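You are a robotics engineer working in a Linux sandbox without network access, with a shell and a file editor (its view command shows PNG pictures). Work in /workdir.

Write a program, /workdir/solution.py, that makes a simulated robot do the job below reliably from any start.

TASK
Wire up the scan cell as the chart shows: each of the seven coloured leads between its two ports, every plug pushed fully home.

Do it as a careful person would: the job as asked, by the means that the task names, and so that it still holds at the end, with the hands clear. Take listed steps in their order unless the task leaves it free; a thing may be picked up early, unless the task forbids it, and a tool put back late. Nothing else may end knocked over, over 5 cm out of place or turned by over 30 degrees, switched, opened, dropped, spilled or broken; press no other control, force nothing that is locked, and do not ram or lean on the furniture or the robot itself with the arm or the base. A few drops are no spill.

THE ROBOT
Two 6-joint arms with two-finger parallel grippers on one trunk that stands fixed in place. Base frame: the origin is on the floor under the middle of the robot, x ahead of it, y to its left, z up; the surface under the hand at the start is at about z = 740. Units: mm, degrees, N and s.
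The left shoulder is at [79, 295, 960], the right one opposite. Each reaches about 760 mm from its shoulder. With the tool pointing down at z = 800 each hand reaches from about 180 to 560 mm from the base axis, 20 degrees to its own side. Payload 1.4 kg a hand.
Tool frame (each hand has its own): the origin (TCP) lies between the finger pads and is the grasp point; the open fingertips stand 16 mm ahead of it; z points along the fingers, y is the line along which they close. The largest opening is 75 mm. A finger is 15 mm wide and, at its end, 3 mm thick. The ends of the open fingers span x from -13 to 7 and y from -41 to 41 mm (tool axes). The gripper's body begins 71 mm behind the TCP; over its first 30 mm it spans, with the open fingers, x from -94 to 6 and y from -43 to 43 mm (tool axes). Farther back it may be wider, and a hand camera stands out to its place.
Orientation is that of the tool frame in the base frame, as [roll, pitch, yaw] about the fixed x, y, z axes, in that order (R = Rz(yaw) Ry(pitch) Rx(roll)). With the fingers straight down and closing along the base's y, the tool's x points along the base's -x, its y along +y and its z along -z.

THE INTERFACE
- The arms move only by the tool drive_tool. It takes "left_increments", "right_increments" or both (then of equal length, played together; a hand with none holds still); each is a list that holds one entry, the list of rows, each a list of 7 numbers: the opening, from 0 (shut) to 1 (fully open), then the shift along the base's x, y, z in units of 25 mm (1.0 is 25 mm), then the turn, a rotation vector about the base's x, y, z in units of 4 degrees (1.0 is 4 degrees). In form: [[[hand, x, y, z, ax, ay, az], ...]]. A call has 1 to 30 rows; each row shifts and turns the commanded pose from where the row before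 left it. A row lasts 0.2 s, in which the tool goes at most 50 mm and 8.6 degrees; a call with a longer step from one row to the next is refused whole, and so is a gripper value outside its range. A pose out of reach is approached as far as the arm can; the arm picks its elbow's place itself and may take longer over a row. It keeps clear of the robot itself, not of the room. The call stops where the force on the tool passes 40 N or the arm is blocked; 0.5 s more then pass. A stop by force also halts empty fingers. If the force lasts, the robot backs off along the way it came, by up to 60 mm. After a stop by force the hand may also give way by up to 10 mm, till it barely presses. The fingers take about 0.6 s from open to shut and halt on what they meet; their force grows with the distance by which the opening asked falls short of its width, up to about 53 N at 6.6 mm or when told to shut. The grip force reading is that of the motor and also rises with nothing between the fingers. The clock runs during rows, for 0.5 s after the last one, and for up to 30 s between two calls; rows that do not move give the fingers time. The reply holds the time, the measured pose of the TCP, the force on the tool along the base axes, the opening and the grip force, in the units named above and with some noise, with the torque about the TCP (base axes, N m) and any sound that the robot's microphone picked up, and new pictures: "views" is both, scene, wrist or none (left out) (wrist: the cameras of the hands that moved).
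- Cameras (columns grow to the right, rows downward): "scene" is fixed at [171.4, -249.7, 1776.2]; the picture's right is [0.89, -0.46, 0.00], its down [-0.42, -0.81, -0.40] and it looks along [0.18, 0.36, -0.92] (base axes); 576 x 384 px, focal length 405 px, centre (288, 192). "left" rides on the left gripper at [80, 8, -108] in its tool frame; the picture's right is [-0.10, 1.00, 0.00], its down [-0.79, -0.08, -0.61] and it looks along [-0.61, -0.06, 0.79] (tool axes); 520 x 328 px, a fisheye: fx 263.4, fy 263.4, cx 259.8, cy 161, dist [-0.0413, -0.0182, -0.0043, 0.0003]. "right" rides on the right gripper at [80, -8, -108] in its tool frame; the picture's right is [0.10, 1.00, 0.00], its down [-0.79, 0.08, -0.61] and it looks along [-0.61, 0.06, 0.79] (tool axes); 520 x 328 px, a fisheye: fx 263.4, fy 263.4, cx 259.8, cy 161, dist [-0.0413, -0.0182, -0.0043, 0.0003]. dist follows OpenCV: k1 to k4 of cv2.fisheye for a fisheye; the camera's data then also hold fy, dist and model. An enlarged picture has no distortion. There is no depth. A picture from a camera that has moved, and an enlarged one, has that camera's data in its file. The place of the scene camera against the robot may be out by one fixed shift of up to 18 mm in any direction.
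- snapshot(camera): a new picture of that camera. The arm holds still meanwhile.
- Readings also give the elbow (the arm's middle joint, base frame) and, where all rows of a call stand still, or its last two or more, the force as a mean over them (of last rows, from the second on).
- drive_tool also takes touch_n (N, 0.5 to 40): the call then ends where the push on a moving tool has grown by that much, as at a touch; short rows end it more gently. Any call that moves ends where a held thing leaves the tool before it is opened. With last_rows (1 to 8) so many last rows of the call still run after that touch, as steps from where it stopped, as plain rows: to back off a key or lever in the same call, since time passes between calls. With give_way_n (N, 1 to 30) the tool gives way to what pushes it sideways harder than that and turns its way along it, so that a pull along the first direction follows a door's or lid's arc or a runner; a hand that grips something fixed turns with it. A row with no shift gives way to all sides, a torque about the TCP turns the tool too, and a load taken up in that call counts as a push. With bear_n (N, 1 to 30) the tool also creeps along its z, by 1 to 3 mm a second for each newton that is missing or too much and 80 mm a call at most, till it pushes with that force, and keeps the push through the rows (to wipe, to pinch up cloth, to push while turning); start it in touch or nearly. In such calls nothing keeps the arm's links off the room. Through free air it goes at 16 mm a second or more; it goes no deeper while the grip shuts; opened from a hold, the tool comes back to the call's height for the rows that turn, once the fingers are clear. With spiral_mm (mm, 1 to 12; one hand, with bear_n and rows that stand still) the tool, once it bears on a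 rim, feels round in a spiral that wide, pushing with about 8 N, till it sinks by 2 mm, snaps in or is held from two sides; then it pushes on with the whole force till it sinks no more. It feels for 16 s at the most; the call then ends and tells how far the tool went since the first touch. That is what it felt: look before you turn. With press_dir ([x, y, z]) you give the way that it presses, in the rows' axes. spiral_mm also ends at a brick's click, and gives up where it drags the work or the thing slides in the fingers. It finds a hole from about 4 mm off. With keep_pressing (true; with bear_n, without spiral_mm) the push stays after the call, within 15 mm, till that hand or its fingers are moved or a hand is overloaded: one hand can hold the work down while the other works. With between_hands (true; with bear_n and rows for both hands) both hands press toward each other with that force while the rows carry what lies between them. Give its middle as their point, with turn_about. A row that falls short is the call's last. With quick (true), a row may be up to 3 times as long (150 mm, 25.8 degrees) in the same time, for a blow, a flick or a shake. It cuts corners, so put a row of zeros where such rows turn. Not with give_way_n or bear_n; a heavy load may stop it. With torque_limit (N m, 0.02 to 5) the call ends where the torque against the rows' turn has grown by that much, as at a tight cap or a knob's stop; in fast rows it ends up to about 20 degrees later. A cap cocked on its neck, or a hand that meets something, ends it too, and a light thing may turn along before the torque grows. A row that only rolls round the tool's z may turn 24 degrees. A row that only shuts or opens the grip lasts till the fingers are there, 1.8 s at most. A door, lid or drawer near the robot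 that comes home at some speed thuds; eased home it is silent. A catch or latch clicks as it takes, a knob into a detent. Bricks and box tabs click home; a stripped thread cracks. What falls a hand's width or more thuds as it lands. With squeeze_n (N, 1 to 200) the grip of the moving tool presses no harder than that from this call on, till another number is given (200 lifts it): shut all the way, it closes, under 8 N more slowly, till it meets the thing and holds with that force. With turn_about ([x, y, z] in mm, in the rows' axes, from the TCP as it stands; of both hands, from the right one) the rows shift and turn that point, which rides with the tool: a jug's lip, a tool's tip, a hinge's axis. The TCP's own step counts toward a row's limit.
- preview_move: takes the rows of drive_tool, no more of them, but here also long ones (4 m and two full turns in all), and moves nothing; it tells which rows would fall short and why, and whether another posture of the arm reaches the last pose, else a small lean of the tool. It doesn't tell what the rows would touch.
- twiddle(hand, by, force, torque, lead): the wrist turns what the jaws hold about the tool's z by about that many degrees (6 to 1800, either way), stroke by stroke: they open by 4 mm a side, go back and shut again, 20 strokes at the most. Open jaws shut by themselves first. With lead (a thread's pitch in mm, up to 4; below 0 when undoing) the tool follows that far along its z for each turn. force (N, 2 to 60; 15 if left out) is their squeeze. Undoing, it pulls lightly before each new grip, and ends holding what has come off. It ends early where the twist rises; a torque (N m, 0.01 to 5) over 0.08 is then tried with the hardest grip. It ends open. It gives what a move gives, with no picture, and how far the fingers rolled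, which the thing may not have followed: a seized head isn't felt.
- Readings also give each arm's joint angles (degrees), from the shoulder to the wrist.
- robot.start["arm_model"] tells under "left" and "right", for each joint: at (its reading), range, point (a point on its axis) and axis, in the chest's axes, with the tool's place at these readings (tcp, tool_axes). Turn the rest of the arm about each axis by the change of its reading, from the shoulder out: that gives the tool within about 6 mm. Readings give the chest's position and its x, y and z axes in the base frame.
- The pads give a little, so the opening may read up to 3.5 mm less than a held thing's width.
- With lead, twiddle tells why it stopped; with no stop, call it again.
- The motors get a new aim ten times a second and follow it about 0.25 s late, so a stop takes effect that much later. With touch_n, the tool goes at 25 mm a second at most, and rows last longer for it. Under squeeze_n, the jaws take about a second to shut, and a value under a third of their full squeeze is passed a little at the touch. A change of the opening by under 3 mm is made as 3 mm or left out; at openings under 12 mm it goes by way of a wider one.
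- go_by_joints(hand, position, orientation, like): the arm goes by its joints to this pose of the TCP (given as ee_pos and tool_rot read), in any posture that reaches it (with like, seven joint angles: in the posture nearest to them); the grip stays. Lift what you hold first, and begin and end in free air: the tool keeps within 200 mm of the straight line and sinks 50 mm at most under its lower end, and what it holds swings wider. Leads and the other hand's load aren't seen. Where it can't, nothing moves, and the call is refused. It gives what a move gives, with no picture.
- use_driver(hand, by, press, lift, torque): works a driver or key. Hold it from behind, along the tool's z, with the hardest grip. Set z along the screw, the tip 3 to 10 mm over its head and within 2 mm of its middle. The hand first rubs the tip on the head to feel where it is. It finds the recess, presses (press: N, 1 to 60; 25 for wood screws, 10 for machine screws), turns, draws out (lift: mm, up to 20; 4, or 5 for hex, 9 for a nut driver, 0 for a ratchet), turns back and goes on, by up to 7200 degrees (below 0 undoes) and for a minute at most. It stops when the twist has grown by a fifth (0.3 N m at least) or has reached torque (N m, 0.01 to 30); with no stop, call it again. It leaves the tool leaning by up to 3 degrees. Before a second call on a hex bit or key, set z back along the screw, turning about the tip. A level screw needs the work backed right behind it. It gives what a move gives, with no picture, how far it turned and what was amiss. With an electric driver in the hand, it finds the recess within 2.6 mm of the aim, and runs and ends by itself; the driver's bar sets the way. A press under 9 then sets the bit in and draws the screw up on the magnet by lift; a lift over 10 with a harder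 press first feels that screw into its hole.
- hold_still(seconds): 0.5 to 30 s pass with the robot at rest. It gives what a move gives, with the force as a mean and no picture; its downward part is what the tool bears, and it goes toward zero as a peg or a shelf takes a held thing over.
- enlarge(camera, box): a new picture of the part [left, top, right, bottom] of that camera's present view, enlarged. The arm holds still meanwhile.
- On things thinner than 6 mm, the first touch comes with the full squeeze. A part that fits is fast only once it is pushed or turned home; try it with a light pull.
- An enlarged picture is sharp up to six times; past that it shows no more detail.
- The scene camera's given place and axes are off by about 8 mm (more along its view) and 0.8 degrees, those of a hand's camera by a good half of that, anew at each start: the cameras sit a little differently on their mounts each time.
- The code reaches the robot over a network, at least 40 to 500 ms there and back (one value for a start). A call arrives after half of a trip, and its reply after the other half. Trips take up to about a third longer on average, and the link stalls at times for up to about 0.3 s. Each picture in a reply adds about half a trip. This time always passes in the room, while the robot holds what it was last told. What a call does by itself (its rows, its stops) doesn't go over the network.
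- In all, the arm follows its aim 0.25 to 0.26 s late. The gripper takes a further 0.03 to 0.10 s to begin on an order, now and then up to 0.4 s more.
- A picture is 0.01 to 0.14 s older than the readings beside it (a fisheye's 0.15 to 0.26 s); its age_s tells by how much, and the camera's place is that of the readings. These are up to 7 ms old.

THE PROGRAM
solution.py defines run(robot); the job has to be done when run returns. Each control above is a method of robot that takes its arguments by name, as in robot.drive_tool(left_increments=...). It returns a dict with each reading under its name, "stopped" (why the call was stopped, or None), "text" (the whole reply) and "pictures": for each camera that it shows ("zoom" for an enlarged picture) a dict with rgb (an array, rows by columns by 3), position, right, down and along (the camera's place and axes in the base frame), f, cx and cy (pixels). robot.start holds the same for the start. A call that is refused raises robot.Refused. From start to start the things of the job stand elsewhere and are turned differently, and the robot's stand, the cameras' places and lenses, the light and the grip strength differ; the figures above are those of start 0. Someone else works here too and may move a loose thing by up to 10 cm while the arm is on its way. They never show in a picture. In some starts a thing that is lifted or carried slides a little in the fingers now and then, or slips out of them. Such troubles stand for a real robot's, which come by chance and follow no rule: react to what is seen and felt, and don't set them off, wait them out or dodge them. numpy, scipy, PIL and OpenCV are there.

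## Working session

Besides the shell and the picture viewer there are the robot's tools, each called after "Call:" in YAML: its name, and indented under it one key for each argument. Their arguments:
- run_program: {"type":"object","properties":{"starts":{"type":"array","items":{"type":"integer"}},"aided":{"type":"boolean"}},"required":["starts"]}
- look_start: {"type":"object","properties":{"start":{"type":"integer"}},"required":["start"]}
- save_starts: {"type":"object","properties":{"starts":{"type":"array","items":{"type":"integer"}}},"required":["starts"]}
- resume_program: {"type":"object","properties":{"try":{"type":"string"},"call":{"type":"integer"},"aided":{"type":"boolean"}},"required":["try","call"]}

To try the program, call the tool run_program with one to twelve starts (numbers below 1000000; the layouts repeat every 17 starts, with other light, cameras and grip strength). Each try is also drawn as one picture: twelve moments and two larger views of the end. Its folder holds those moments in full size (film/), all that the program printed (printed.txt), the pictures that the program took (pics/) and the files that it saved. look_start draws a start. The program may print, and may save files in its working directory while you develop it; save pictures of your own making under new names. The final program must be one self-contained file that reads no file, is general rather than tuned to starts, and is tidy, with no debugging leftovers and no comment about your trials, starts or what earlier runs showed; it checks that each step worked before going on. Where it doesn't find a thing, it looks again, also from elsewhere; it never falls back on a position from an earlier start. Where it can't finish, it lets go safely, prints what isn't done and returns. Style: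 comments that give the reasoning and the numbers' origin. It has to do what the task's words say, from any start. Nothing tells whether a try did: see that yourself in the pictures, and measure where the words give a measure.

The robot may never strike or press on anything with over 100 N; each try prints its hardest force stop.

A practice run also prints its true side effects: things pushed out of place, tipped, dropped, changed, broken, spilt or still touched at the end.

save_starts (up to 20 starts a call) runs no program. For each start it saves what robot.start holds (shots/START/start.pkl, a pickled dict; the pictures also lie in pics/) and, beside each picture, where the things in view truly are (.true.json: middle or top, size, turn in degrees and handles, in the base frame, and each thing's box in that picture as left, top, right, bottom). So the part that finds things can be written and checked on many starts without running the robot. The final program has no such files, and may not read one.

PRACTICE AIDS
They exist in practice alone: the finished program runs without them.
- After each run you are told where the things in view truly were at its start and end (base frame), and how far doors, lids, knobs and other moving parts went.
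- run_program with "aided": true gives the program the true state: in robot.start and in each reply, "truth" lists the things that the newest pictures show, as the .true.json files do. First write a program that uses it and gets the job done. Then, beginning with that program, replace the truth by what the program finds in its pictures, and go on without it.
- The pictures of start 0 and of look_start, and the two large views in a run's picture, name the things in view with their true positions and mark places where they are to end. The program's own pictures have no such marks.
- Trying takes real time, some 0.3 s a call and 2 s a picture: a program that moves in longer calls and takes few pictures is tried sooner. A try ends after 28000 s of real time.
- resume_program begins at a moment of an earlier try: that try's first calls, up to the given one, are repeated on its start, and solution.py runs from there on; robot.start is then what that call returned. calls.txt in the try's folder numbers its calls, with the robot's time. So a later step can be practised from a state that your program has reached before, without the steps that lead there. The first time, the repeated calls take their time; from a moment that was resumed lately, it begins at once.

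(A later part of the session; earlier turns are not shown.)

```bash
cd /workdir && sed -n 1010,1505p solution.py
```

```text
# ---------------------------------------------------------------- the table

class Table:
    """What is known of the leads."""

    def __init__(self):
        self.seated = set()   # ports whose plug is home
        self.loose = []       # the other plugs as last seen, except the one in work
        self.views = []       # pictures since anything was last moved

    def open_ports(self, colour):
        return [port for port in LEADS[colour].ports if port not in self.seated]

    def wired(self):
        return {colour for colour in LEADS if not self.open_ports(colour)}

    def plugs(self, colour):
        return [plug for plug in self.loose if plug.colour == colour]

    def missing(self, colour):
        return len(self.open_ports(colour)) - len(self.plugs(colour))

    def others(self, plug):
        return [other for other in self.loose if other is not plug]

    def other_end(self, plug):
        """Where a plug's cable enters its other plug, if that is known."""
        ends = [*(home_pose(port) for port in self.seated if PORT_COLOUR[port] == plug.colour),
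                *(other.pose for other in self.others(plug) if other.colour == plug.colour),
                plug.pose]
        return apply(ends[0], (-BODY[0] - BOOT, 0, 0))

    def side(self, plug):
        """1 if a plug is the left one of its lead, and -1 if it is the right one."""
        return -1 if apply(inv(flat(plug.pose)), self.other_end(plug))[1] > 0 else 1

    def sight(self, arm, view, *plugs):
        """Take a bearing on the devices, past the plugs that stand in front of them."""
        found = arm.sight_row(view.without([*map(home_pose, self.seated), *plugs]))
        view.camera = arm.camera()
        return found

    def survey(self, arms):
        """Look at the whole table from both sides."""
        for arm in arms:
            for inner, outer in ((-190, 30), (-30, 150)):
                left, right = sorted((260 + inner * arm.sign, 260 + outer * arm.sign))
                view = arm.look((left, 0, right, 180))
                self.sight(arm, view)
                self.views.append(view)
        self.seated = {port for port in self.seated
                       if shows(self.views, PORT_COLOUR[port], home_pose(port)) > 0.4}
        self.loose = [plug for colour in LEADS for plug in self.find_loose(colour)]

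    def find_loose(self, colour):
        """The plugs of a colour that are not home."""
        plugs = [find_in_port(self.views, port) for port in self.open_ports(colour)
                 if shows(self.views, colour, home_pose(port)) > 0.4]
        plugs = [plug for plug in plugs if plug.score > 0.6]
        for _ in self.open_ports(colour)[len(plugs):]:
            plug = find_plug(self.views_without(colour, plugs), colour)
            if plug.score > 0.33:
                plugs.append(plug)
        return plugs

    def views_without(self, colour, plugs):
        """The views, with those of the seated and these plugs hidden that have the colour."""
        poses = [*(home_pose(port) for port in LEADS[colour].ports if port in self.seated),
                 *(plug.pose for plug in plugs if plug.colour == colour)]
        return [view.without(poses) for view in self.views]

    def foreign(self, own, points):
        """From 0 to 1, whether any lead but one is at each point."""
        return np.max([occupied(self.views, colour, points) for colour in LEADS if colour != own], 0)

    def across(self, plug, start=-45, end=32):
        """The other leads that lie across a plug's axis between these places on it."""
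        # The metal nose is as dark as the black lead, so look beside it.
        views = [view.without([plug.pose], NOSE_HULL) for view in self.views]
        points = grid(range(start, end, 2), range(-6, 7, 3), range(4, 34, 3))
        points[points[:, 0] > BODY[0], 1] *= 2
        points = apply(flat(plug.pose), points)[None]
        return {colour for colour in LEADS
                if colour != plug.colour and occupied(views, colour, points).sum() > 2}

    def crossings(self, plug):
        """The other leads that a plug's lead meets, and where."""
        plane = grid(range(-340, -45), plug.pose[1, 3] + np.arange(-400, 400), 4).reshape(295, 800, 3)
        # Shadows may look like the black lead: keep to where its length lets a lead lie.
        possible = sum(norm(plane - end, axis=2) for end in (plug.pose[:3, 3], self.other_end(plug))) < 470
        masks = {colour: np.array([strands(view.cover(colour, plane) > 0.7) for view in self.views])
                 for colour in LEADS}
        own = masks.pop(plug.colour) & possible
        return {colour: plane[(own & mask).any(0)].mean(0) for colour, mask in masks.items()
                if (own & mask).any()}

    def rivals(self, colour):
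        """The leads from which one has to be freed before it is wired. If two loops hang in
        each other and their ports lie far apart, neither is long enough. A loose one that
        is near can be dragged along, and be freed when its own turn comes."""
        low, high = port_range(colour)
        near = {plug.colour for plug in self.loose if abs(plug.pose[1, 3] - (low + high) / 2) < 290}
        return {other for other in LEADS if other not in near
                and (port_range(other)[0] > high + 50 or port_range(other)[1] < low - 50)}

    def clearance(self, points):
        """The least distance from these points to the devices and the plugs in them."""
        # Fins, posts and the lamp's tower stand on the rear of the housings, up to 135 mm.
        gaps = [box_distance(points, (0, -470, 0), (100, 365, DEVICE_HEIGHT)),
                box_distance(points, (30, -470, 0), (100, 365, 135))]
        return min(*gaps, plug_distance(points, map(home_pose, self.seated)))


def strands(mask):
    """A mask with a pixel to the mm, without specks and fringes, and widened by 3 mm."""
    mask = cv2.morphologyEx(np.uint8(mask), cv2.MORPH_OPEN, np.ones((2, 2)))
    _, parts, sizes, _ = cv2.connectedComponentsWithStats(mask)
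    return cv2.dilate(mask * (sizes[parts, cv2.CC_STAT_AREA] > 120), np.ones((7, 7))) > 0


def box_distance(points, low, high):
    """The least distance from any of the points to a box; below zero inside it."""
    out = np.maximum(low - points, points - high)
    return (norm(np.maximum(out, 0), axis=1) + np.minimum(out.max(1), 0)).min()


def plug_distance(points, poses):
    """The least distance from any of the points to plugs at these poses, up to 20 mm."""
    gaps = [20]
    for T in poses:
        local = apply(inv(T), points)
        if np.abs(local).max(1).min() < 45:
            gaps += [box_distance(local, -BODY, BODY), box_distance(local, (-26, -4, -3), (26, 4, 3))]
    return min(gaps)


# ----------------------------------------------------------------- planning
# Choices are made by adding up costs. About 10 stands for one more handling of
# a plug, and 30 or more for something that is likely to go wrong.

LEAN = 32    # the arms reach the ports only with the fingers leaning this far ahead
NOSE_UP = 1.5   # a plug jams in its port if it points down at all, and the push tips it down
SPREAD = 46  # the opening that pushes a plug's neighbours out of the fingers' way
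SLACK = 320  # farthest that a lead's ends may be apart: it is 430 mm long and bends at both


class Hold(NamedTuple):
    tool: np.ndarray   # where the fingers shut
    opening: float     # until then
    sidestep: float    # how far aside they first come down, to push off a cable that hangs above
    landing: float     # how far ahead they come down, to sweep a cable off
    entry: float       # their opening as they land; if narrower, they then push neighbours apart
    crowding: float    # from 10 on, a device or another plug is in their way
    clutter: float     # from 2 on, a cable is

    def trouble(self):
        return self.crowding + self.clutter


def grasp(plug, lean=LEAN, reverse=0):
    """The tool's pose for taking a plug: the fingertips 3.5 mm under its axis, and so far
    back on the body that the fingers stay 5 mm short of the device when it is home."""
    tip = apply(plug @ turn(z=reverse), (-7.5, 0, 0)) - (0, 0, 3.5)
    # Follow the plug's slope, as far as the camera stays clear of the table.
    lean = min(lean + np.degrees(np.arcsin((plug @ turn(z=reverse))[2, 0])), LEAN + 2)
    return hand_pose((*tip[:2], max(tip[2], 3)), heading(plug) + reverse, lean)


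def can_insert(arm, port):
    return arm.reaches(shift(2) @ grasp(home_pose(port), LEAN + NOSE_UP))


def can_take(arm, tool):
    return arm.reaches(tool, shift(z=65) @ tool)


def plugging_arms(arms, plug, port):
    """The arms that can take a plug from where it lies straight to its port."""
    return [arm for arm in arms if can_insert(arm, port) and can_take(arm, grasp(plug.pose))]


def covering(port, places):
    """From 0 to 1, how badly a plug in the port would be in the fingers' way at these places.
    Its cable runs straight back for 60 mm and then bends toward the lead's other port."""
    back = np.arange(0, 160, 5)
    cable = np.c_[-back, PORT_Y[port] - port_side(port) * np.maximum(back - 60, 0) ** 2 / 260]
    gaps = norm(places[..., None, :2] - cable, axis=-1) - np.where(back < 40, BODY[1], 2)
    return np.max(ramp(gaps, 28, 18) * ramp(back, 190, 90), -1)


def enclosing(colour, places):
    """From 0 to 1, whether a wired lead would lie over or round plugs at these places. It
    forms a V of two halves that are 240 mm long with their plugs."""
    low, high = port_range(colour)
    half = (high - low) / 2
    tip = -np.sqrt(240 ** 2 - half ** 2)
    width = np.interp(places[..., 0], (tip - 30, tip, -80), (-35, 15, half))
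    return ramp(np.abs(places[..., 1] - low - half) - width, 32, 8)


def burial(colour, plug):
    """A cost for wiring one lead while a plug of another still lies on the table."""
    place = plug.pose[:3, 3]
    # A plug with a long way to go pulls the harder at a cable that lies round it.
    way = max(abs(PORT_Y[port] - place[1]) for port in LEADS[plug.colour].ports)
    cost = (enclosing(colour, place) * (1 + 4 * ramp(way, 200, 420))
            + 2 * sum(covering(port, place) for port in LEADS[colour].ports))
    # A keyed plug should be disturbed least, as it must not roll over. Any other is
    # easily laid aside if it is near an end of the row.
    if LEADS[plug.colour].connector.keyed:
        return 2 * cost + 0.1
    return cost * np.interp(abs(place[1] + 50), (250, 300), (1, 0.3))


def choose_order(table, failures):
    """The order of the leads that buries the fewest plugs."""
    colours = [colour for colour in LEADS if table.open_ports(colour) and table.missing(colour) < 2]
    pairs = {(first, later): sum(burial(first, plug) for plug in table.plugs(later))
             for first, later in permutations(colours, 2)}
    # Finish one lead at a time, so that they lie in layers and don't tangle. Put off
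    # one that keeps failing, or whose plugs are hidden or lie under a loose lead.
    firsts = {colour: 40 * len(table.open_ports(colour)) + 8 * max(0, failures(colour) - 3)
              + 10 * table.missing(colour)
              + sum(2 for plug in table.plugs(colour) if table.across(plug) - table.wired())
              for colour in colours}
    return min(permutations(colours), key=lambda order: (
        sum(firsts[colour] for colour in order[:1])
        + sum(pairs[pair] for pair in combinations(order, 2))))


def choose_plug(table, arms, colour, whim):
    """The plug of a lead to take next, its port, and whether the whole lead is to be lifted
    by it on the way. whim() is a random cost."""
    plugs, ports = table.plugs(colour), table.open_ports(colour)
    if len(ports) == 1:
        return plugs[0], ports[0], False
    keyed = LEADS[colour].connector.keyed
    met = set(table.crossings(plugs[0]))
    # Lifting draws a lead out from the wired ones and undoes its twists. But a loose lead
    # that hangs in it may be carried off, and a keyed twin may land on its side.
    lifting = (16 if keyed else 4) + 25 * bool(met - table.wired())
    leaving = (100 * bool(met & table.rivals(colour)) + 18 * bool(met & table.wired())
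               + 18 * any(abs(heading(plug.pose)) > 50 for plug in plugs))
    options = []
    for plug, (port, last) in product(plugs, (ports, ports[::-1])):
        far_end, (_, y, z) = table.other_end(plug), plug.pose[:3, 3]
        # Rather take one that is free, lies on top, is seen well and needs no second arm;
        # above all, clear a port.
        cost = (0.3 * min(body_hold(table, plug, LEAN, 0).trouble(), 30) + 5 * bool(table.across(plug))
                - 4 * ramp(z, 8, 14) + 8 * ramp(plug.score, 0.7, 0.4)
                + 12 * (not plugging_arms(arms, plug, port)) - 80 * plug.hangs_in_port() + whim())
        # If the twins change sides, the cable twists and may roll one over.
        swapped = table.side(plug) != port_side(port)
        cost += (20 if keyed else 2) * swapped
        options.append((cost + lifting + 8 * swapped, plug, port, True))
        if len(plugs) == 2:
            # The loop is stiff. Unless the plug goes sideways, away from its twin, it drags
            # that along under the port; and so it does when the cable runs out.
            drag = (ramp((PORT_Y[port] - y) * table.side(plug), 90, -30)
                    + ramp(norm(far_end - home_pose(port)[:3, 3]), 250, 420))
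            # Once one end is in, the other springs about if it has to be laid down on its way.
            relay = not plugging_arms(arms, plugs[plug is plugs[0]], last)
            options.append((cost + leaving + 6 * drag + 24 * relay, plug, port, False))
    return min(options, key=lambda option: option[0])[1:]


def crowding(table, neighbours, tool, opening):
    """A cost for how near the hand comes to the devices and to loose plugs. It ends up to
    3 mm off its aim; loose plugs give way."""
    points = apply(tool, hand_surface(opening))
    loose = plug_distance(points, [other.pose for other in neighbours])
    return 40 * ramp(table.clearance(points), 7, 0) ** 2 + 20 * ramp(loose, 4, -1) ** 2


def body_hold(table, plug, lean, reverse):
    """The best way of getting the fingers round a plug's body."""
    tool, neighbours = grasp(plug.pose, lean, reverse), table.others(plug)
    frame = shift(*apply(tool, TIP) - (0, 0, 3)) @ turn(z=heading(plug.pose) + reverse)
    points = grid(range(-52, 49, 2), range(-44, 45, 2), (2, 5, 8, 11, *range(15, 34, 3)))
    x, y, z = points.T
    points = apply(frame, points)[None]
    cables = np.maximum(table.foreign(plug.colour, points),
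                        occupied(table.views, plug.colour, points) * (np.abs(y) > BODY[1] + 3))[0]

    def caught(ahead, aside, opening, heights):
        return 0.5 * cables[(np.abs(x - ahead - 3) < 12) & (np.abs(y - aside) < opening / 2 + 4)
                            & heights].sum()

    holds = []
    for opening, aside in ((32, 0), (26, 0), (22, 0), (28, 3), (28, -3)):
        # The fingertips have to pass over a cable that lies alongside.
        rise = 2.5 * (caught(-3, aside, opening, (abs(x) < 7) & (abs(y) > BODY[1]) & (z < 4)) > 1)
        goal = shift(*aside * frame[:2, 1], rise) @ tool
        near = (crowding(table, neighbours, goal, opening) + rise
                + 30 / (opening / 2 - abs(aside) - BODY[1]) ** 2 + 0.2 * (32 - opening))
        for landing in (0, 8, -8, 16, -16, 24, -24, 32):
            path = crowding(table, neighbours, shift(*landing * frame[:2, 0]) @ goal, opening)
            holds.append(Hold(goal, opening, 0, landing, opening,
                              near + abs(landing) * (0.1 + 0.05 * path),
                              caught(landing, aside, opening, z > 6)))
        for sidestep in (-24, -16, 16, 24):
            path = crowding(table, neighbours, shift(*sidestep * frame[:2, 1], 15) @ goal, opening)
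            holds.append(Hold(goal, opening, sidestep, 0, opening, near + path + 0.15 * abs(sidestep),
                              caught(0, aside + sidestep, opening, z > 19)
                              + caught(0, aside, opening, (z > 6) & (z < 19))))
    # Beside boot or nose there is room even where the body touches another one.
    nose = 20 if LEADS[plug.colour].connector.keyed else 14
    for landing, entry in zip((-24, 28), (nose, 14) if reverse else (14, nose)):
        path = crowding(table, neighbours, shift(*landing * frame[:2, 0]) @ tool, entry)
        wide = crowding(table, [], shift(*landing * frame[:2, 0]) @ tool, SPREAD)
        holds.append(Hold(tool, 26, 0, landing, entry,
                          8 + path + max(wide, crowding(table, [], tool, 26)),
                          caught(landing, 0, entry - 4, (z > 0) & (np.abs(x - 7.5) > BODY[0] + 2))))
    return min(holds, key=Hold.trouble)


def trace(table, plug):
    """Frames along a plug's cable, every 5 mm from its boot on, with x toward the plug."""
    frame = (flat(plug.pose) @ shift(z=plug.pose[2, 3])
             @ turn(y=-np.degrees(np.arcsin(plug.pose[2, 0]))) @ shift(-BODY[0] - 7))
    bends = grid(0, range(-20, 21, 10), range(-30, 31, 3))
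    ahead = grid(range(-20, -3, 4), (-1.5, 0, 1.5), 0)
    frames = []
    for _ in range(28):
        frames.append(frame)
        points = np.array([apply(frame @ turn(*bend), ahead) for bend in bends])
        # Where the pictures leave it open, a cable runs straight on and sinks to the table.
        scores = (occupied(table.views, plug.colour, points).mean(1)
                  - 0.1 * (norm(bends, axis=1) / 30) ** 2 - 0.02 * np.abs(points[:, 2, 2] - 2))
        frame = frame @ turn(*0.7 * bends[scores.argmax()]) @ shift(-5)
    return frames


def cable_holds(table, plug):
    """Ways of taking a plug by its cable. The nearer to the plug, the better it follows."""
    opening = 14
    points = grid(range(-12, 13, 2), range(-10, 11, 2), range(0, 31, 3))
    own = (np.abs(points[:, 1]) < 5) & (points[:, 2] < 20)
    holds = []
    for i, frame in enumerate(trace(table, plug)[2:]):
        x, y, z = frame[:3, 3]
        near = apply(flat(frame) @ shift(z=max(z - 3, 2)), points)[None]
        cable = occupied(table.views, plug.colour, near)[0]
        caught = np.maximum(table.foreign(plug.colour, near)[0], cable * ~own).sum()
        unseen = 10 * ramp(cable[own & (points[:, 2] < 9)].sum(), 15, 5)
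        for lean in (LEAN, 10, -10):
            tool = hand_pose((x, y, max(z - 5, 0.5) + 2 * (lean < 0)),
                             (heading(frame) + 90) % 180 - 90, lean)
            holds.append(Hold(tool, opening, 0, 0, opening,
                              crowding(table, table.others(plug), tool, opening),
                              0.5 * caught + unseen + 0.4 * i + 0.03 * abs(lean - 10)))
    return holds


def clutter(table, plug, poses):
    """How much of other leads would be round a plug at each of these poses."""
    around = grid(range(-24, 17, 4), range(-20, 21, 4), (-4.5, 3.5, 9.5, 19.5))
    points = around @ poses[:, :3, :3].transpose(0, 2, 1) + poses[:, None, :3, 3]
    return table.foreign(plug.colour, points) @ np.where(around[:, 2] < 0, 0.4, 1.0)


def place_costs(table, plug, poses):
    """How bad it would be to leave a plug at each of these poses."""
    places, costs = poses[:, :3, 3], clutter(table, plug, poses)
    for other in table.others(plug):
        along, aside, _ = apply(inv(flat(other.pose)), places).T
        if other.colour == plug.colour:
            # Its twin follows lengthwise; and laid across that, it would spring back onto it.
            aside *= np.sign((inv(flat(other.pose)) @ plug.pose)[1, 3])
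            costs += 30 * ramp(aside, 50, 25) * ramp(aside, -140, -80)
        else:
            costs += 30 * ramp(np.hypot(along / 2, aside), 45, 25)
    for port in PORT_Y:
        costs += (30 if port in table.seated else 2) * covering(port, places)
    # Keep off the devices, the robot's platform and the table's ends, 585 mm from its middle.
    costs += 0.5 * np.maximum(np.abs(places[:, :2] - (-135, -50)) - (60, 510), 0).sum(1)
    if len(table.open_ports(plug.colour)) == 1:   # far back or far off, the lead would be under strain
        costs += (0.08 * np.maximum(-100 - places[:, 0], 0)
                  + 0.5 * np.maximum(norm(places - table.other_end(plug), axis=1) - SLACK + 20, 0))
    return costs


def staging_place(table, arms, arm, plug, held, port):
    """Where an arm is to lay a plug down, so that one that reaches the port can take it."""
    takers = [other for other in arms if can_insert(other, port)]
    poses = np.array([shift(*spot) for spot in
                      grid(range(-190, -69, 20), range(-480, 380, 10), BODY[2])])
    ys = poses[:, 1, 3]
    # The arms reach 170 mm past the robot's middle at most: skip the rest unchecked.
    poses = poses[(arm.sign * (arm.middle() - ys) < 170)
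                  & np.any([other.sign * (arm.middle() - ys) < 130 for other in takers], 0)]
    costs = (place_costs(table, plug, poses) + 0.02 * np.abs(poses[:, 1, 3] - PORT_Y[port])
             + 0.08 * norm((poses - plug.pose)[:, :2, 3], axis=1))
    poses = poses[np.argsort(costs)]
    for place in poses[:80]:
        # Once let go, the cable may turn the plug and draw it back a little.
        if can_take(arm, place @ inv(held)) and any(
                can_take(other, grasp(place @ shift(10, -20 * other.sign) @ turn(z=25 * other.sign)))
                for other in takers):
            return place
    # The wrist can't turn it all the way at once: turn it as far as it goes.
    for yaw in np.sign(heading(plug.pose)) * np.arange(20, abs(heading(plug.pose)) - 20, 20):
        for place in poses[:8] @ turn(z=yaw):
            if can_take(arm, place @ inv(held)):
                return place
    return None


def refuges(table, plug, earlier):
    """Places to lay a plug at, so that the leads that come earlier won't bury it, and their costs."""
    start = plug.pose[:3, 3]
    # It goes away from its twin and across no other lead, since either would tangle them.
    spots = grid(range(-170, -69, 20), start[1] + table.side(plug) * np.arange(0, 220, 10), BODY[2])
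    ways = np.linspace(start, spots, 80, axis=1) - (0, 0, 3)
    # It swings about the bend of its lead, and springs back a little.
    bend = apply(flat(plug.pose), (-240, 0, 0))
    yaws = np.clip(np.degrees(np.arctan2(*(spots - bend).T[1::-1])), -25, 25)
    poses = np.array([shift(*spot) @ turn(z=yaw) for spot, yaw in zip(spots, yaws)])
    return poses, (place_costs(table, plug, poses) + 30 * table.foreign(plug.colour, ways).max(1)
                   + 0.03 * norm(spots - start, axis=1) + 0.1 * np.abs(norm(spots - bend, axis=1) - 240)
                   + sum(weight * enclosing(colour, spots - (0, way * table.side(plug), 0))
                         for colour in earlier for way, weight in ((0, 30), (30, 6))))


def choose_shift(table, arms, order, colours):
    """A lead can be drawn out from under wired ones as long as one of its plugs is free. If
    the first in the order would put an end to that for one of these colours, give the arm,
    the plug to be laid aside and the place for it."""
    for colour in colours:
        plugs, earlier = table.plugs(colour), order[:order.index(colour)]
        buried = np.array([[enclosing(first, plug.pose[:3, 3]) > 0.5 for plug in plugs] for first in earlier])
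        # Moved about under a wired lead, it could knot itself round that.
        if (len(plugs) < 2 or not buried[0].any() or not buried.any(0).all()
                or table.wired() & set(table.crossings(plugs[0]))):
            continue
        options = [(cost, plug, place) for plug in plugs
                   for place, cost in zip(*refuges(table, plug, earlier)) if cost < 18]
        for _, plug, place in sorted(options, key=lambda option: option[0]):
            arm = arms[int(place[1, 3] < arms[0].middle())]
            if can_take(arm, grasp(plug.pose)) and can_take(arm, shift(15) @ grasp(place)):
                return arm, plug, place
    return None


def way_out(table, arm, plug, tool, whim):
    """The shift by which a hand that has a plug, or its cable, brings it into the open."""
    ways = grid(range(-120, 121, 15), range(-120, 121, 15), 0)
    ways = ways[np.abs(norm(ways, axis=1) - 85) < 50]
    poses = np.array([shift(*way[:2], BODY[2]) @ flat(plug.pose) for way in ways])
    # By more than a stub of its cable, a plug can only be pulled.
    stub = (apply(tool, TIP) - plug.pose[:3, 3]) * (1, 1, 0)
    costs = (place_costs(table, plug, poses) + 0.04 * np.abs(norm(ways, axis=1) - 60)
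             + 60 * ramp(norm(stub), 40, 100) * (1 - unit(ways) @ unit(stub))
             + [whim() for _ in ways])
    for way in ways[np.argsort(costs)][:60]:
        end = shift(*way) @ tool
        if arm.reaches(end) and table.clearance(apply(end, hand_surface(16))) > 3:
            return way
    return None


def carry_path(start, goal, far_end):
    """Poses by which a plug goes from start to goal. For a long way it rises as high as the
    cable allows: that draws the loop out from among the other leads, instead of sweeping
    them along. It comes down behind the goal, so that the cable trails backward."""
    way = between(start, goal)
    scale = ramp(abs(way[1]), 40, 160)
    path = []
    for part, back, up in ((0, 0.5, 0.85), (0.5, 0.5, 0.85), (0.9, 0.7, 0.6), (1, 0.9, 0)):
        x, y, _ = start[:3, 3] + part * way[:3]
        spare = np.sqrt(max(SLACK ** 2 - (y - far_end[1]) ** 2, 0))
        x += scale * min(0, max(far_end[0] + 26 - back * spare, -200) - x)
        spare = np.sqrt(max(spare ** 2 - (far_end[0] + 26 - x) ** 2, 0))
        turned = moved(start, way * min(1, part + 0.5))
        path.append(pose(turned[:3, :3], (x, y, max(65, scale * spare * up / 0.85))))
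    return path + [goal]


def landing_place(table, plug, port):
    """Where a plug's twin is to be let down from the air, if the plug goes on to this port."""
    side = port_side(port)
    spots = grid(range(-205, -129, 15), PORT_Y[port] - side * np.arange(110, 261, 10), BODY[2])
    poses = np.array([shift(*spot) @ turn(z=-60 * side) for spot in spots])
    # It may end some centimetres off. Beyond the lead's ports it would lie on a rival.
    costs = (np.mean([clutter(table, plug, shift(*way) @ poses)
                      for way in grid((-20, 20), (-30, 0, 30), 0)], 0)
             + 0.1 * np.abs(spots[:, 1] - np.clip(spots[:, 1], *port_range(plug.colour)))
             - 0.03 * spots[:, 0])
    return poses[np.argmin(costs)]


def aloft(arm, x, y, z):
    """The tool high above a place, or as near to that as the arm's own side allows. Only
    with the fingers level does it get so high."""
    y = arm.middle() + arm.sign * np.clip(arm.sign * (y - arm.middle()), -60, 430)
```

```bash
cd /workdir && sed -n 1505,2000p solution.py
```

```text
    y = arm.middle() + arm.sign * np.clip(arm.sign * (y - arm.middle()), -60, 430)
    return hand_pose((x, y, z), 0, np.interp(z, (100, 300, 450), (LEAN, 75, 92)))


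# ------------------------------------------------------------------ the job

CLOSE_UP = (160, 20, 360, 220)   # the part of a hand's picture round its fingertips
SPARE_OPENING = 26               # 5 mm to spare on each side of a plug
NARROW, WIDE = 13.5, 16.5        # the opening reads 15 on a plug, 12 if that lies on its side,
                                 # and 19 across its corners
PLUG_WIDTHS = (11.5, 21)         # so outside these the fingers have missed it, or have more
PUSHES = (23, 29)                # a push fit takes up to 24 N
ROUNDS = 60                      # 14 plugs, and three times that for handing over and mishaps


class Job:
    def __init__(self, robot):
        self.arms = [Arm(robot, "left"), Arm(robot, "right")]
        self.table = Table()
        self.colour = None          # of the lead in work
        self.held = None            # pose of its plug in the hand, in the tool frame
        self.setbacks = Counter()   # for each colour, steps since one of its plugs went in
        self.restarts = Counter()   # how often it was unplugged to begin anew
        self.shifts = Counter()     # how often its plugs were laid aside to make room
        self.pushes = Counter()     # for each port, how often its plug was pushed again
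        self.finished = set()       # leads that were wired, but may have been torn out since
        self.lift = None            # the place above which the lead in work is to be lifted
        self.snagged = False        # the last plug taken up had another lead round it
        self.dice = np.random.default_rng(0)

    def whim(self):
        """A random cost that grows with the setbacks, so that nothing is tried over and over."""
        return self.dice.uniform(0, 4 * np.clip(self.setbacks[self.colour] - 1, 0, 5))

    def calibrate(self, arm):
        """Find the camera's mount over bare table, then the row of devices."""
        def sight_row():
            return (arm.sight_row(arm.look((60, 20, 460, 240)), 150, 70)
                    and arm.sight_row(arm.look(CLOSE_UP)))

        if not (arm.seek(arm.sight_fingers, 5, (-250, 230, 100), (-230, 330, 80), (-250, 120, 80))
                and arm.seek(sight_row, 20, (-150, 170, 130), (-180, 60, 150), (-170, 280, 150))):
            return False
        arm.opening = SPARE_OPENING
        self.park(arm)
        return True

    def nearest_arms(self, y):
        return sorted(self.arms, key=lambda arm: arm.sign * (arm.middle() - y))

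    def give_way(self, arm):
        """Take the other arm out of the way of one that is to work."""
        other = self.arms[arm is self.arms[0]]
        if other.tip()[2] < 200 or other.sign * (other.tip()[1] - other.middle()) < 300:
            self.park(other, other.middle() + 340 * other.sign)

    def park(self, arm, y=None, lean=14):
        """Go up to where the camera overlooks the table: if no y is given, its own half."""
        goal = hand_pose((-285, 265 * arm.sign - 40 if y is None else y, 300), 0, lean)
        for _ in range(3):
            if norm(between(arm.tool(), goal)) > 25:
                rise = max(0, 80 - arm.tip()[2])
                # From among the leads go slowly, in case one has caught on the hand.
                arm.move(shift(z=0.2 * rise) @ arm.tool(), shift(z=rise) @ arm.tool(), goal,
                         step=25 if rise else 45, rest=2)

    # ---- taking a plug and laying it down

    def hover(self, arm, plug, lean=LEAN, reverse=0):
        """Take a picture of a plug from close by, with the fingers higher than anything else."""
        tool = flat(plug.pose) @ turn(z=reverse) @ hand_pose((-25, 0, 70), 0, lean)
        self.give_way(arm)
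        arm.opening = SPARE_OPENING
        if not arm.move(shift(z=45) @ tool, tool, step=45, rest=2):
            return False
        self.table.views.append(arm.look((160, 0, 360, 200)))
        self.table.sight(arm, self.table.views[-1])
        return True

    def inspect(self, arm, plug, lean, reverse):
        """The plug as it is found from close by, if it is still there."""
        if not self.hover(arm, plug, lean, reverse):
            return None
        views = self.table.views_without(plug.colour, self.table.others(plug))
        guesses = [plug.pose, *(flat(plug.pose) @ shift(z=BODY[2]) @ turn(z=yaw)
                                for yaw in (-12, 12, 180))]
        found = locate(views, views[-1], plug.colour, guesses, 12,
                       PORT_HEIGHT if plug.pose[2, 3] > 26 else 8)
        return found if found.score > 0.4 else None

    def close_on(self, arm, hold):
        """Bring the fingers down and shut them gently. Their place is corrected on the way,
        as it takes only 5 mm to set them down on the plug."""
        ahead = -unit(hold.tool[:3, 0] * (1, 1, 0))
        landing = shift(*hold.landing * ahead) @ hold.tool
        beside = landing @ shift(y=hold.sidestep)
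        legs = [(hold.entry, 20, *(shift(z=z) @ beside for z in (55, 30, 19)))]
        if hold.sidestep:
            legs.append((hold.entry, 6, shift(z=15) @ beside, shift(z=15) @ landing))
        if hold.entry < hold.opening:
            legs += [(opening, 6, landing) for opening in (hold.entry, SPREAD)]
        elif hold.landing:
            legs.append((hold.entry, 6, shift(z=4) @ landing))
        arm.opening = hold.entry
        for opening, step, *goals in legs + [(hold.opening, 6, shift(z=1.5) @ hold.tool)]:
            if opening != arm.opening:
                arm.grip(opening)
            if not arm.move(*goals, step=step):
                return False
        for _ in range(3):
            miss = arm.tip() - apply(hold.tool, TIP)
            if miss[2] > 6:   # the fingers stand on something
                return False
            if arm.force[2] > 8:   # they bear on the table: ease off
                miss[2] = -arm.force[2] / 10
            if abs(miss @ ahead) < 2.5 and abs(miss[2]) < 1.5:
                break
            arm.move(shift(*-0.8 * miss) @ arm.tool(), step=4)
        # A firm squeeze would crush a cable that is caught beside the plug onto the finger.
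        arm.grip(0, GENTLE)
        return True

    def pick(self, arm, plug, hold):
        """Take a plug up by its body. Tells whether the hand has it, and nothing else."""
        widest = PLUG_WIDTHS[1] if 20 < abs(roll(plug.pose)) < 70 else WIDE
        if not (self.close_on(arm, hold) and PLUG_WIDTHS[0] < arm.width < widest):
            arm.grip(hold.opening)
            return False
        # Shutting centres the plug between the pads and squares it to them.
        tool = arm.tool()
        seen = inv(tool) @ plug.pose
        along, across = unit(seen[:3, 0] * (1, 0, 1)), np.array([0, -np.sign(seen[0, 0]), 0])
        self.held = pose(np.c_[along, across, np.cross(along, across)], seen[:3, 3] * (1, 0, 1))
        arm.grip(0)
        # First slide it out from under a lead that lies across one of its ends.
        way = 35 * (bool(self.table.across(plug, end=-8)) - bool(self.table.across(plug, start=6)))
        if plug.pose[0, 3] > -40:
            way = -35
        out = shift(*min(way, -50 - plug.pose[0, 3]) * flat(plug.pose)[:2, 0], 6) @ tool
        if not arm.move(out, shift(z=35) @ out, step=12, rest=2):
            return False
        if self.is_snagged(arm, plug.colour, self.table.across(plug)):
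            # Carried off like that, it would tear the other lead out of its ports.
            self.snagged = True
            self.put_down(arm, flat(out @ self.held) @ shift(z=BODY[2]))
            return False
        return True

    def see_held(self, arm, colour):
        """A picture of the plug in the hand, and the plug as it shows there."""
        view = arm.look(CLOSE_UP)
        rolls = (90,) if arm.width < NARROW else (0,) if arm.width < WIDE else (39, -39)
        return view, max((fit_held(view, colour, arm.tool() @ self.held, turn(x=angle))
                          for angle in rolls), key=lambda plug: plug.score)

    def is_snagged(self, arm, colour, others):
        """Whether one of these other leads lies on the plug in the hand. One that only lies
        on its cable slides off when the hand rises."""
        if not others:
            return False
        view, plug = self.see_held(arm, colour)
        points = apply(plug.pose, grid(range(-22, 9, 2), range(-5, 6, 2), 4))[None]
        hidden = np.max([occupied([view], other, points) for other in others], 0)
        return np.mean(hidden * (occupied([view], colour, points) == 0)) > 0.1 + 0.02 * self.whim()

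    def lift_out(self, arm, plug, port):
        """Lift a lead right out from among the others by the plug in the hand. Its twin hangs
        500 mm lower. Let that down in the open, and lay the cable toward the plug's port."""
        twin, side = Plug(plug.colour, landing_place(self.table, plug, port), 0.0), port_side(port)
        self.table.loose = [twin, *(other for other in self.table.loose if other.colour != plug.colour)]
        x, y = np.clip(self.lift[0], -200, -140), self.lift[1]
        far = np.clip(y + 520 * np.sign(np.mean(port_range(plug.colour)) - y), -400, 300)
        # Shaking makes a loop slide down that has caught on the cable. A wired one has to
        # let go at the far point. As the twin topples, it comes 40 mm toward the robot.
        rise = [aloft(arm, x, y, z) for z in (220, 300, 350)]
        shake = [aloft(arm, x + 18 * (-1) ** i, y, 350 + 8 * i) for i in range(26)]
        descent = [aloft(arm, *twin.pose[:2, 3] + (40 - 0.4 * way, side * way), z)
                   for way, z in ((0, 550), (0, 490), (50, 430), (120, 330), (170, 200))]
        return (arm.move(*rise, step=15) and arm.move(*shake, step=45, rest=3)
                and arm.move(aloft(arm, x, far, 550), *descent, step=15))

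    def carry(self, arm, plug, goal, rest=0):
        path = carry_path(arm.tool() @ self.held, goal, self.table.other_end(plug))
        tools = [T @ inv(self.held) for T in path]
        # A stop takes effect 0.25 s late, so go slowly where another lead might pull taut.
        step = 12 if self.table.across(plug, start=-150) else 30
        return (arm.move(*filter(arm.reaches, tools[:-1]), tools[-1], step=step, rest=rest)
                and arm.width > 10)

    def put_down(self, arm, place):
        tool = place @ inv(self.held)
        # If the plug has tipped in the fingers, set it down askew: the camera must stay clear.
        excess = max(0, np.degrees(np.arcsin(-tool[2, 0])) - LEAN - 2)
        tool = shift(z=0.3 * excess) @ hinge(place[:3, 3], tool[:3, 1], excess) @ tool
        if arm.move(shift(z=12) @ tool, step=15):
            arm.move(shift(z=2) @ tool, step=5)
        arm.grip(SPARE_OPENING)
        self.held = None

    def set_aside(self, arm):
        """Lay the plug in the hand down in the open, to be taken anew."""
        plug = Plug(self.colour, arm.tool() @ self.held, 1.0)
        way = way_out(self.table, arm, plug, arm.tool(), self.whim)
        place = shift(*(-40, 0) if way is None else way[:2], BODY[2]) @ flat(plug.pose)
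        # A keyed plug that was on its side falls flat if it is let go rolled by more than
        # 39 degrees. Past 52 the gripper's body would come near the table.
        # Its cable may be twisted and roll it back, so try both ways in turn.
        first = 52 * (-1) ** self.setbacks[self.colour]
        for angle, aside in product((first, -first) if self.wrong_way_round(arm) else (), (0, 40, 80)):
            rolled = shift(0, aside * arm.sign, 6) @ place @ turn(x=angle)
            tool = rolled @ inv(self.held)
            if can_take(arm, tool) and self.table.clearance(apply(tool, hand_surface(30))) > 10:
                place = rolled
                break
        if arm.move(shift(z=max(0, 30 - plug.pose[2, 3])) @ arm.tool(),
                    shift(z=max(plug.pose[2, 3], 30) - BODY[2]) @ place @ inv(self.held), step=15):
            self.put_down(arm, place)
            arm.move(shift(*25 * place[:3, 2]) @ arm.tool(), step=15)

    def wrong_way_round(self, arm):
        return LEADS[self.colour].connector.keyed and not NARROW < arm.width < WIDE

    def tow(self, plug, limit):
        """Draw a plug into the open by its cable, if there is a hold with less trouble than
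        limit. Tells whether there was."""
        arms = sorted(self.nearest_arms(plug.pose[1, 3]), key=lambda arm: arm.tip()[2] > 200)
        holds = [hold for hold in cable_holds(self.table, plug)
                 if hold.crowding < 15 and hold.trouble() < limit]
        for hold in sorted(holds, key=lambda hold: hold.trouble() + self.whim())[:20]:
            for arm in (arm for arm in arms if can_take(arm, hold.tool)):
                way = way_out(self.table, arm, plug, hold.tool, self.whim)
                if way is None:
                    continue
                self.give_way(arm)
                if arm.move(shift(z=75) @ hold.tool) and self.close_on(arm, hold) and arm.width > 1:
                    tool = arm.tool()
                    path = [shift(*part * way + (0, 0, high)) @ tool
                            for part, high in ((0.15, 14), (0.9, 14), (1, 4))]
                    arm.move(*path, step=15)
                    if norm(between(arm.tool(), path[-1])) > 30:   # held back: slacken the cable
                        arm.move(path[0], step=15)
                arm.grip(hold.opening)
                return True
        return False

    # ---- plugging in

    def check_held(self, arm, colour):
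        """Measure how the plug sits in the hand, as it may have slid or tipped. Tells whether
        it can be pushed home like that."""
        view, plug = self.see_held(arm, colour)
        if plug.score < 0.4 or shows([view], colour, plug.pose, PLUG_TAIL) < 0.2:
            return False
        self.held = inv(arm.tool()) @ plug.pose
        # Held farther back it would tip under the push; farther ahead, the fingers would
        # meet the device first.
        return -17 < apply(inv(self.held), TIP)[0] < -1.5

    def approach(self, arm, goal, nose, *detour, rest):
        poses = arm.run_up(goal @ inv(self.held), apply(self.held, nose))
        return arm.move(*detour, *poses, step=25, rest=rest)

    def line_up(self, arm, touch, nose, *detour):
        """Stop just short of the port and take a bearing there, which shows how far off such
        an approach ends. At the pose touch the nose would just enter."""
        for _ in range(3):
            if not self.approach(arm, touch @ shift(-6), nose, *detour, rest=2) or arm.width < 10:
                return False
            view = arm.look(CLOSE_UP)
            seen = self.table.sight(arm, view, arm.tool() @ self.held)
            miss = apply(inv(touch) @ arm.tool() @ self.held, nose) - nose
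            if seen and miss[0] < -1.5 and norm(miss[1:]) < 5:
                return True
            detour = ()
        return False

    def press(self, arm, touch, nose):
        """Slide the plug in and push it home. Tells whether it snapped in."""
        snaps = arm.snaps
        free = self.approach(arm, touch @ shift(1.5), nose, rest=0)
        mouth = shift(-1.5) @ arm.aim
        home = shift(nose[0] - BODY[0]) @ mouth
        # Under a light push the nose's chamfer finds the port.
        free = free and arm.send([(shift(5.5) @ mouth, 7)], 2, 1)
        for force in PUSHES:
            if free and arm.snaps == snaps:
                arm.shove(home, force)
                # The readings run up to 5 mm ahead: with less, the nose stands beside the port.
                free = apply(inv(touch) @ arm.tool() @ self.held, nose)[0] - nose[0] >= 5
        if arm.snaps > snaps:
            if arm.push:
                arm.send([(arm.aim, 0)], 2, 0)
            return True
        arm.send([(mouth, 0), (shift(-16) @ mouth, 0)], 5, 0)
        return False

    def insert(self, arm, plug, port):
        home = home_pose(port)
        length = LEADS[plug.colour].connector.nose
        touch, nose = home @ shift(-length), np.array([BODY[0] + length, 0, 0])
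        # Tipped down, the plug is seen against the table. Against a device its far end is lost.
        show = shift(-100, 0, 35) @ home @ turn(y=20)
        if self.lift is not None and not self.lift_out(arm, plug, port):
            return
        if not self.carry(arm, plug, show, rest=2) or self.wrong_way_round(arm):
            return
        # The camera looks along the plug, so height and slope are what it judges least well.
        for rise, slope in ((0, 0), (1.5, 1), (-1.2, 0), (3, -1)):
            aim = shift(z=rise) @ touch @ shift(*nose) @ turn(y=-NOSE_UP - slope) @ shift(*-nose)
            if not (self.check_held(arm, plug.colour) and arm.reaches(aim @ inv(self.held))
                    and self.line_up(arm, aim, nose, shift(-22, 0, 20) @ aim @ inv(self.held))):
                return
            if self.press(arm, aim, nose):
                arm.grip(SPARE_OPENING)
                self.table.seated.add(port)
                self.held, self.setbacks[plug.colour] = None, 0
                return
            if not arm.move(shift(-25, 0, 20) @ aim @ inv(self.held), show @ inv(self.held), rest=2):
                return

    # ---- one step after the other

    def handlings(self, plug, port):
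        """Ways of dealing with a plug, the best first: arm, lean, reverse, and the place to
        lay it down at, or None to plug it in."""
        arms = self.nearest_arms(PORT_Y[port])
        for arm in plugging_arms(arms, plug, port):
            yield arm, LEAN, 0, None
        for reverse in (0, 180):
            for lean in (LEAN, 10, -10):
                tool = grasp(plug.pose, lean, reverse)
                held = inv(grasp(shift(z=BODY[2]), lean, reverse)) @ shift(z=BODY[2])
                for arm in (arm for arm in arms if can_take(arm, tool)):
                    place = staging_place(self.table, self.arms, arm, plug, held, port)
                    if place is not None:
                        yield arm, lean, reverse, place

    def advance(self, plug, port):
        """Plug a plug in, or else bring it to where that can be done."""
        for arm, lean, reverse, place in self.handlings(plug, port):
            if self.table.clearance(apply(grasp(plug.pose, lean, reverse), hand_surface(22))) > 2:
                break
        else:
            self.tow(plug, np.inf)
            return
        if not self.take(arm, plug, lean, reverse):
            return
        if place is None:
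            self.insert(arm, plug, port)
        elif self.carry(arm, plug, place @ shift(-15, 0, 45)):
            self.put_down(arm, place)

    def take(self, arm, plug, lean, reverse):
        """Get a plug into the hand, or else into the open. Tells whether the hand has it."""
        found = self.inspect(arm, plug, lean, reverse)
        if found is None or abs(heading(inv(flat(plug.pose)) @ found.pose)) > 30:
            if self.setbacks[plug.colour] > 2:   # it hasn't just been moved, but is hard to make out
                self.tow(found or plug, np.inf)
            return False
        hold = body_hold(self.table, found, lean, reverse)
        # Cables give way to the fingers, so they are put up with if need be.
        hopeless = hold.crowding > 30 or not arm.reaches(shift(-10) @ hold.tool)
        blocked, self.snagged = hopeless or self.snagged or hold.crowding > 14, False
        if self.tow(found, 40 * blocked + hold.clutter - 10 + self.whim() - self.whim()):
            return False
        return not hopeless and self.pick(arm, found, hold)

    def make_room(self, order):
        """Lay aside a plug that the next lead would bury, if need be. Tells whether it tried."""
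        choice = choose_shift(self.table, self.arms, order,
                              [colour for colour in order[1:] if self.shifts[colour] < 3])
        if choice is None:
            return False
        arm, plug, place = choice
        self.colour, self.table.loose = plug.colour, self.table.others(plug)
        self.shifts[plug.colour] += 1
        if self.take(arm, plug, LEAN, 0) and arm.move(shift(z=35) @ place @ inv(self.held), step=20):
            self.put_down(arm, place)
        return True

    def withdraw(self):
        """Lay down whatever a hand still holds, and park it."""
        for arm in self.arms:
            if arm.opening == 0 and arm.width > 10 and self.held is not None:
                self.set_aside(arm)
            if arm.opening == 0:
                arm.grip(SPARE_OPENING)
        for arm in sorted(self.arms, key=lambda arm: arm.tip()[2]):
            self.park(arm)
        self.held = None

    def is_stuck(self, colour):
        """Whether the second plug of a lead can't be had, or can't get to its port."""
        table = self.table
        return (table.missing(colour) or self.setbacks[colour] >= 4 or colour in self.finished
                and table.rivals(colour) & set(table.crossings(table.plugs(colour)[0])))

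    def step(self, order):
        """Deal with one plug of the first lead in the order."""
        table, colour = self.table, order[0]
        self.finished |= table.wired()
        seated = [port for port in LEADS[colour].ports if port in table.seated]
        if not seated and self.make_room(order):
            return
        self.colour, self.lift = colour, None
        if seated and self.is_stuck(colour):
            # Unplug the first one and lift the lead by it. If that has not helped once, the
            # other end is tied to something, and may do better in this port.
            plug, lifted = Plug(colour, home_pose(seated[0]), 1.0), True
            port = (seated + table.open_ports(colour))[self.restarts[colour] % 2]
            table.seated.remove(seated[0])
            self.finished.discard(colour)
            self.restarts[colour] += 1
            self.setbacks[colour] = 0
        else:
            plug, port, lifted = choose_plug(table, self.arms, colour, self.whim)
        if lifted:
            self.lift = np.mean([*table.crossings(plug).values(), apply(flat(plug.pose), (-150, 0, 0))], 0)
        table.loose = table.others(plug)
        self.setbacks[colour] += 1
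        self.advance(plug, port)

    def look_round(self):
        """Find the loose plugs; if any is missing, then also from other places."""
        self.table.views = []
        self.table.survey(self.arms)
        for out, lean in ((190, -12), (400, -5)):
            if any(map(self.table.missing, LEADS)):
                for arm in self.arms:
                    self.park(arm, arm.middle() + out * arm.sign, lean)
                self.table.survey(self.arms)

    def push_again(self, port, force):
        """Take hold of a plug in its port and push it home once more."""
        table, plug = self.table, Plug(PORT_COLOUR[port], home_pose(port) @ shift(-2), 1.0)
        arm = self.nearest_arms(PORT_Y[port])[0]
        if self.hover(arm, plug):
            table.seated.remove(port)   # so that it doesn't count as in the way
            hold = body_hold(table, plug, LEAN, 0)
            table.seated.add(port)
            if self.close_on(arm, hold) and PLUG_WIDTHS[0] < arm.width < PLUG_WIDTHS[1]:
                arm.grip(0)
                arm.shove(shift(3) @ arm.read, force)
            arm.grip(SPARE_OPENING)
        self.park(arm)

    def verify(self):
        """Look down on each plug: a tug may have drawn it back by a millimetre or two. That
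        can be told to within 0.5 mm. Tells whether all are home, and deals with the others."""
        table, doubtful = self.table, []
        for y in (310, 195, 80, 0, -80, -190, -295, -415):
            arm = self.nearest_arms(y)[0]
            self.give_way(arm)
            arm.opening = FULL_OPENING
            arm.move(hand_pose((-70, y, 115), 0, 8), rest=2)
            view = arm.look((160, 20, 360, 150))
            seen = table.sight(arm, view)
            for port in (port for port in PORT_Y if abs(PORT_Y[port] - y) < 25):
                plug = find_in_port([view], port)
                # One that can't be made out gets one push.
                out = (home_pose(port) - plug.pose)[0, 3] if seen and plug.score > 0.5 else 1
                if out > (1 if self.pushes[port] else 0.2):
                    doubtful.append(port)
            table.views.append(view)
        for port in doubtful:
            if self.pushes[port] < len(PUSHES):
                self.push_again(port, PUSHES[self.pushes[port]])
                self.pushes[port] += 1
            else:   # pushing doesn't help: it is to be taken out and plugged in anew
                table.seated.remove(port)
                self.pushes[port] = 0
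        self.withdraw()
        return not doubtful

    def work(self):
        if not all(self.calibrate(arm) for arm in self.arms):
            print("The row of devices was not found.")
            return
        for _ in range(ROUNDS):
            self.look_round()
            order = choose_order(self.table, lambda colour: self.setbacks[colour] + 3 * self.restarts[colour])
            if order:
                self.step(order)
                self.withdraw()
            elif any(map(self.table.missing, LEADS)) or self.verify():
                break


def run(robot):
    job = Job(robot)
    job.work()
    for port in PORT_Y:
        if port not in job.table.seated:
            print("Not done: no", PORT_COLOUR[port], "plug in", *port)
```

```bash
cd /workdir && for f in src/*.py; do awk -v f=$f 'length>100 && $1 !~ /^log\(/ {print f":"NR": "$0}' $f; done; python3 -m pyflakes solution.py 2>&1 | head; cat dev/ed.py
```

```text
src/30_view.py:114:         for rows in np.array_split(np.arange(len(value)), 5):   # the table's scale changes with the row
src/30_view.py:217:             varied = [view.project(apply(place(offset + step), places)) for step in 0.01 * np.eye(6)]
src/30_view.py:255:         sights = [(view, view.layer(colour).sharp, lambda x, T=inv(view.camera) @ guess: T @ twist(x),
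src/30_view.py:272:     lying = fit_plug(views, colour, [flat(view.raised(T, BODY[2])) @ shift(z=BODY[2]) for T in found],
src/30_view.py:280:     tilted = fit_plug(views, colour, [T @ turn(x=roll) for T in starts[:4] for roll in (0, 45, 90, -45)],
src/30_view.py:306:         return cv2.mean(votes, inside)[0] * cv2.countNonZero(inside) / (300 * view.scale(expected) ** 2)
src/30_view.py:339:             parts = cv2.connectedComponents(cv2.dilate(mask * (plane[..., 0] < -20), np.ones((9, 9))))[1]
src/45_table.py:75:         return np.max([occupied(self.views, colour, points) for colour in LEADS if colour != own], 0)
src/45_table.py:89:         plane = grid(range(-340, -45), plug.pose[1, 3] + np.arange(-400, 400), 4).reshape(295, 800, 3)
src/45_table.py:91:         possible = sum(norm(plane - end, axis=2) for end in (plug.pose[:3, 3], self.other_end(plug))) < 470
src/45_table.py:134:             gaps += [box_distance(local, -BODY, BODY), box_distance(local, (-26, -4, -3), (26, 4, 3))]
src/48_plan.py:114:         cost = (0.3 * min(body_hold(table, plug, LEAN, 0).trouble(), 30) + 5 * bool(table.across(plug))
src/48_plan.py:168:             holds.append(Hold(goal, opening, sidestep, 0, opening, near + path + 0.15 * abs(sidestep),
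src/48_plan.py:242:     if len(table.open_ports(plug.colour)) == 1:   # far back or far off, the lead would be under strain
src/48_plan.py:263:                 can_take(other, grasp(place @ shift(10, -20 * other.sign) @ turn(z=25 * other.sign)))
src/48_plan.py:275:     """Places to lay a plug at, so that the leads that come earlier won't bury it, and their costs."""
src/48_plan.py:285:                    + 0.03 * norm(spots - start, axis=1) + 0.1 * np.abs(norm(spots - bend, axis=1) - 240)
src/48_plan.py:296:         buried = np.array([[enclosing(first, plug.pose[:3, 3]) > 0.5 for plug in plugs] for first in earlier])
src/50_job.py:172:         self.table.loose = [twin, *(other for other in self.table.loose if other.colour != plug.colour)]
src/50_job.py:212:         for angle, aside in product((first, -first) if self.wrong_way_round(arm) else (), (0, 40, 80)):
src/50_job.py:330:             if not arm.move(shift(-25, 0, 20) @ aim @ inv(self.held), show @ inv(self.held), rest=2):
src/50_job.py:370:             if self.setbacks[plug.colour] > 2:   # it hasn't just been moved, but is hard to make out
src/50_job.py:393:         if self.take(arm, plug, LEAN, 0) and arm.move(shift(z=35) @ place @ inv(self.held), step=20):
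src/50_job.py:435:             self.lift = np.mean([*table.crossings(plug).values(), apply(flat(plug.pose), (-150, 0, 0))], 0)
src/50_job.py:502:             order = choose_order(self.table, lambda colour: self.setbacks[colour] + 3 * self.restarts[colour])
python3.13: No module named pyflakes
def sub(f,a,b):
    f='/workdir/'+f; s=open(f).read(); assert s.count(a)==1,(f,a,s.count(a)); open(f,'w').write(s.replace(a,b))
def span(f,a,b,new):
    f='/workdir/'+f; s=open(f).read(); assert s.count(a)==1,(f,a,s.count(a)); i=s.index(a); j=s.index(b,i); open(f,'w').write(s[:i]+new+s[j:])
```

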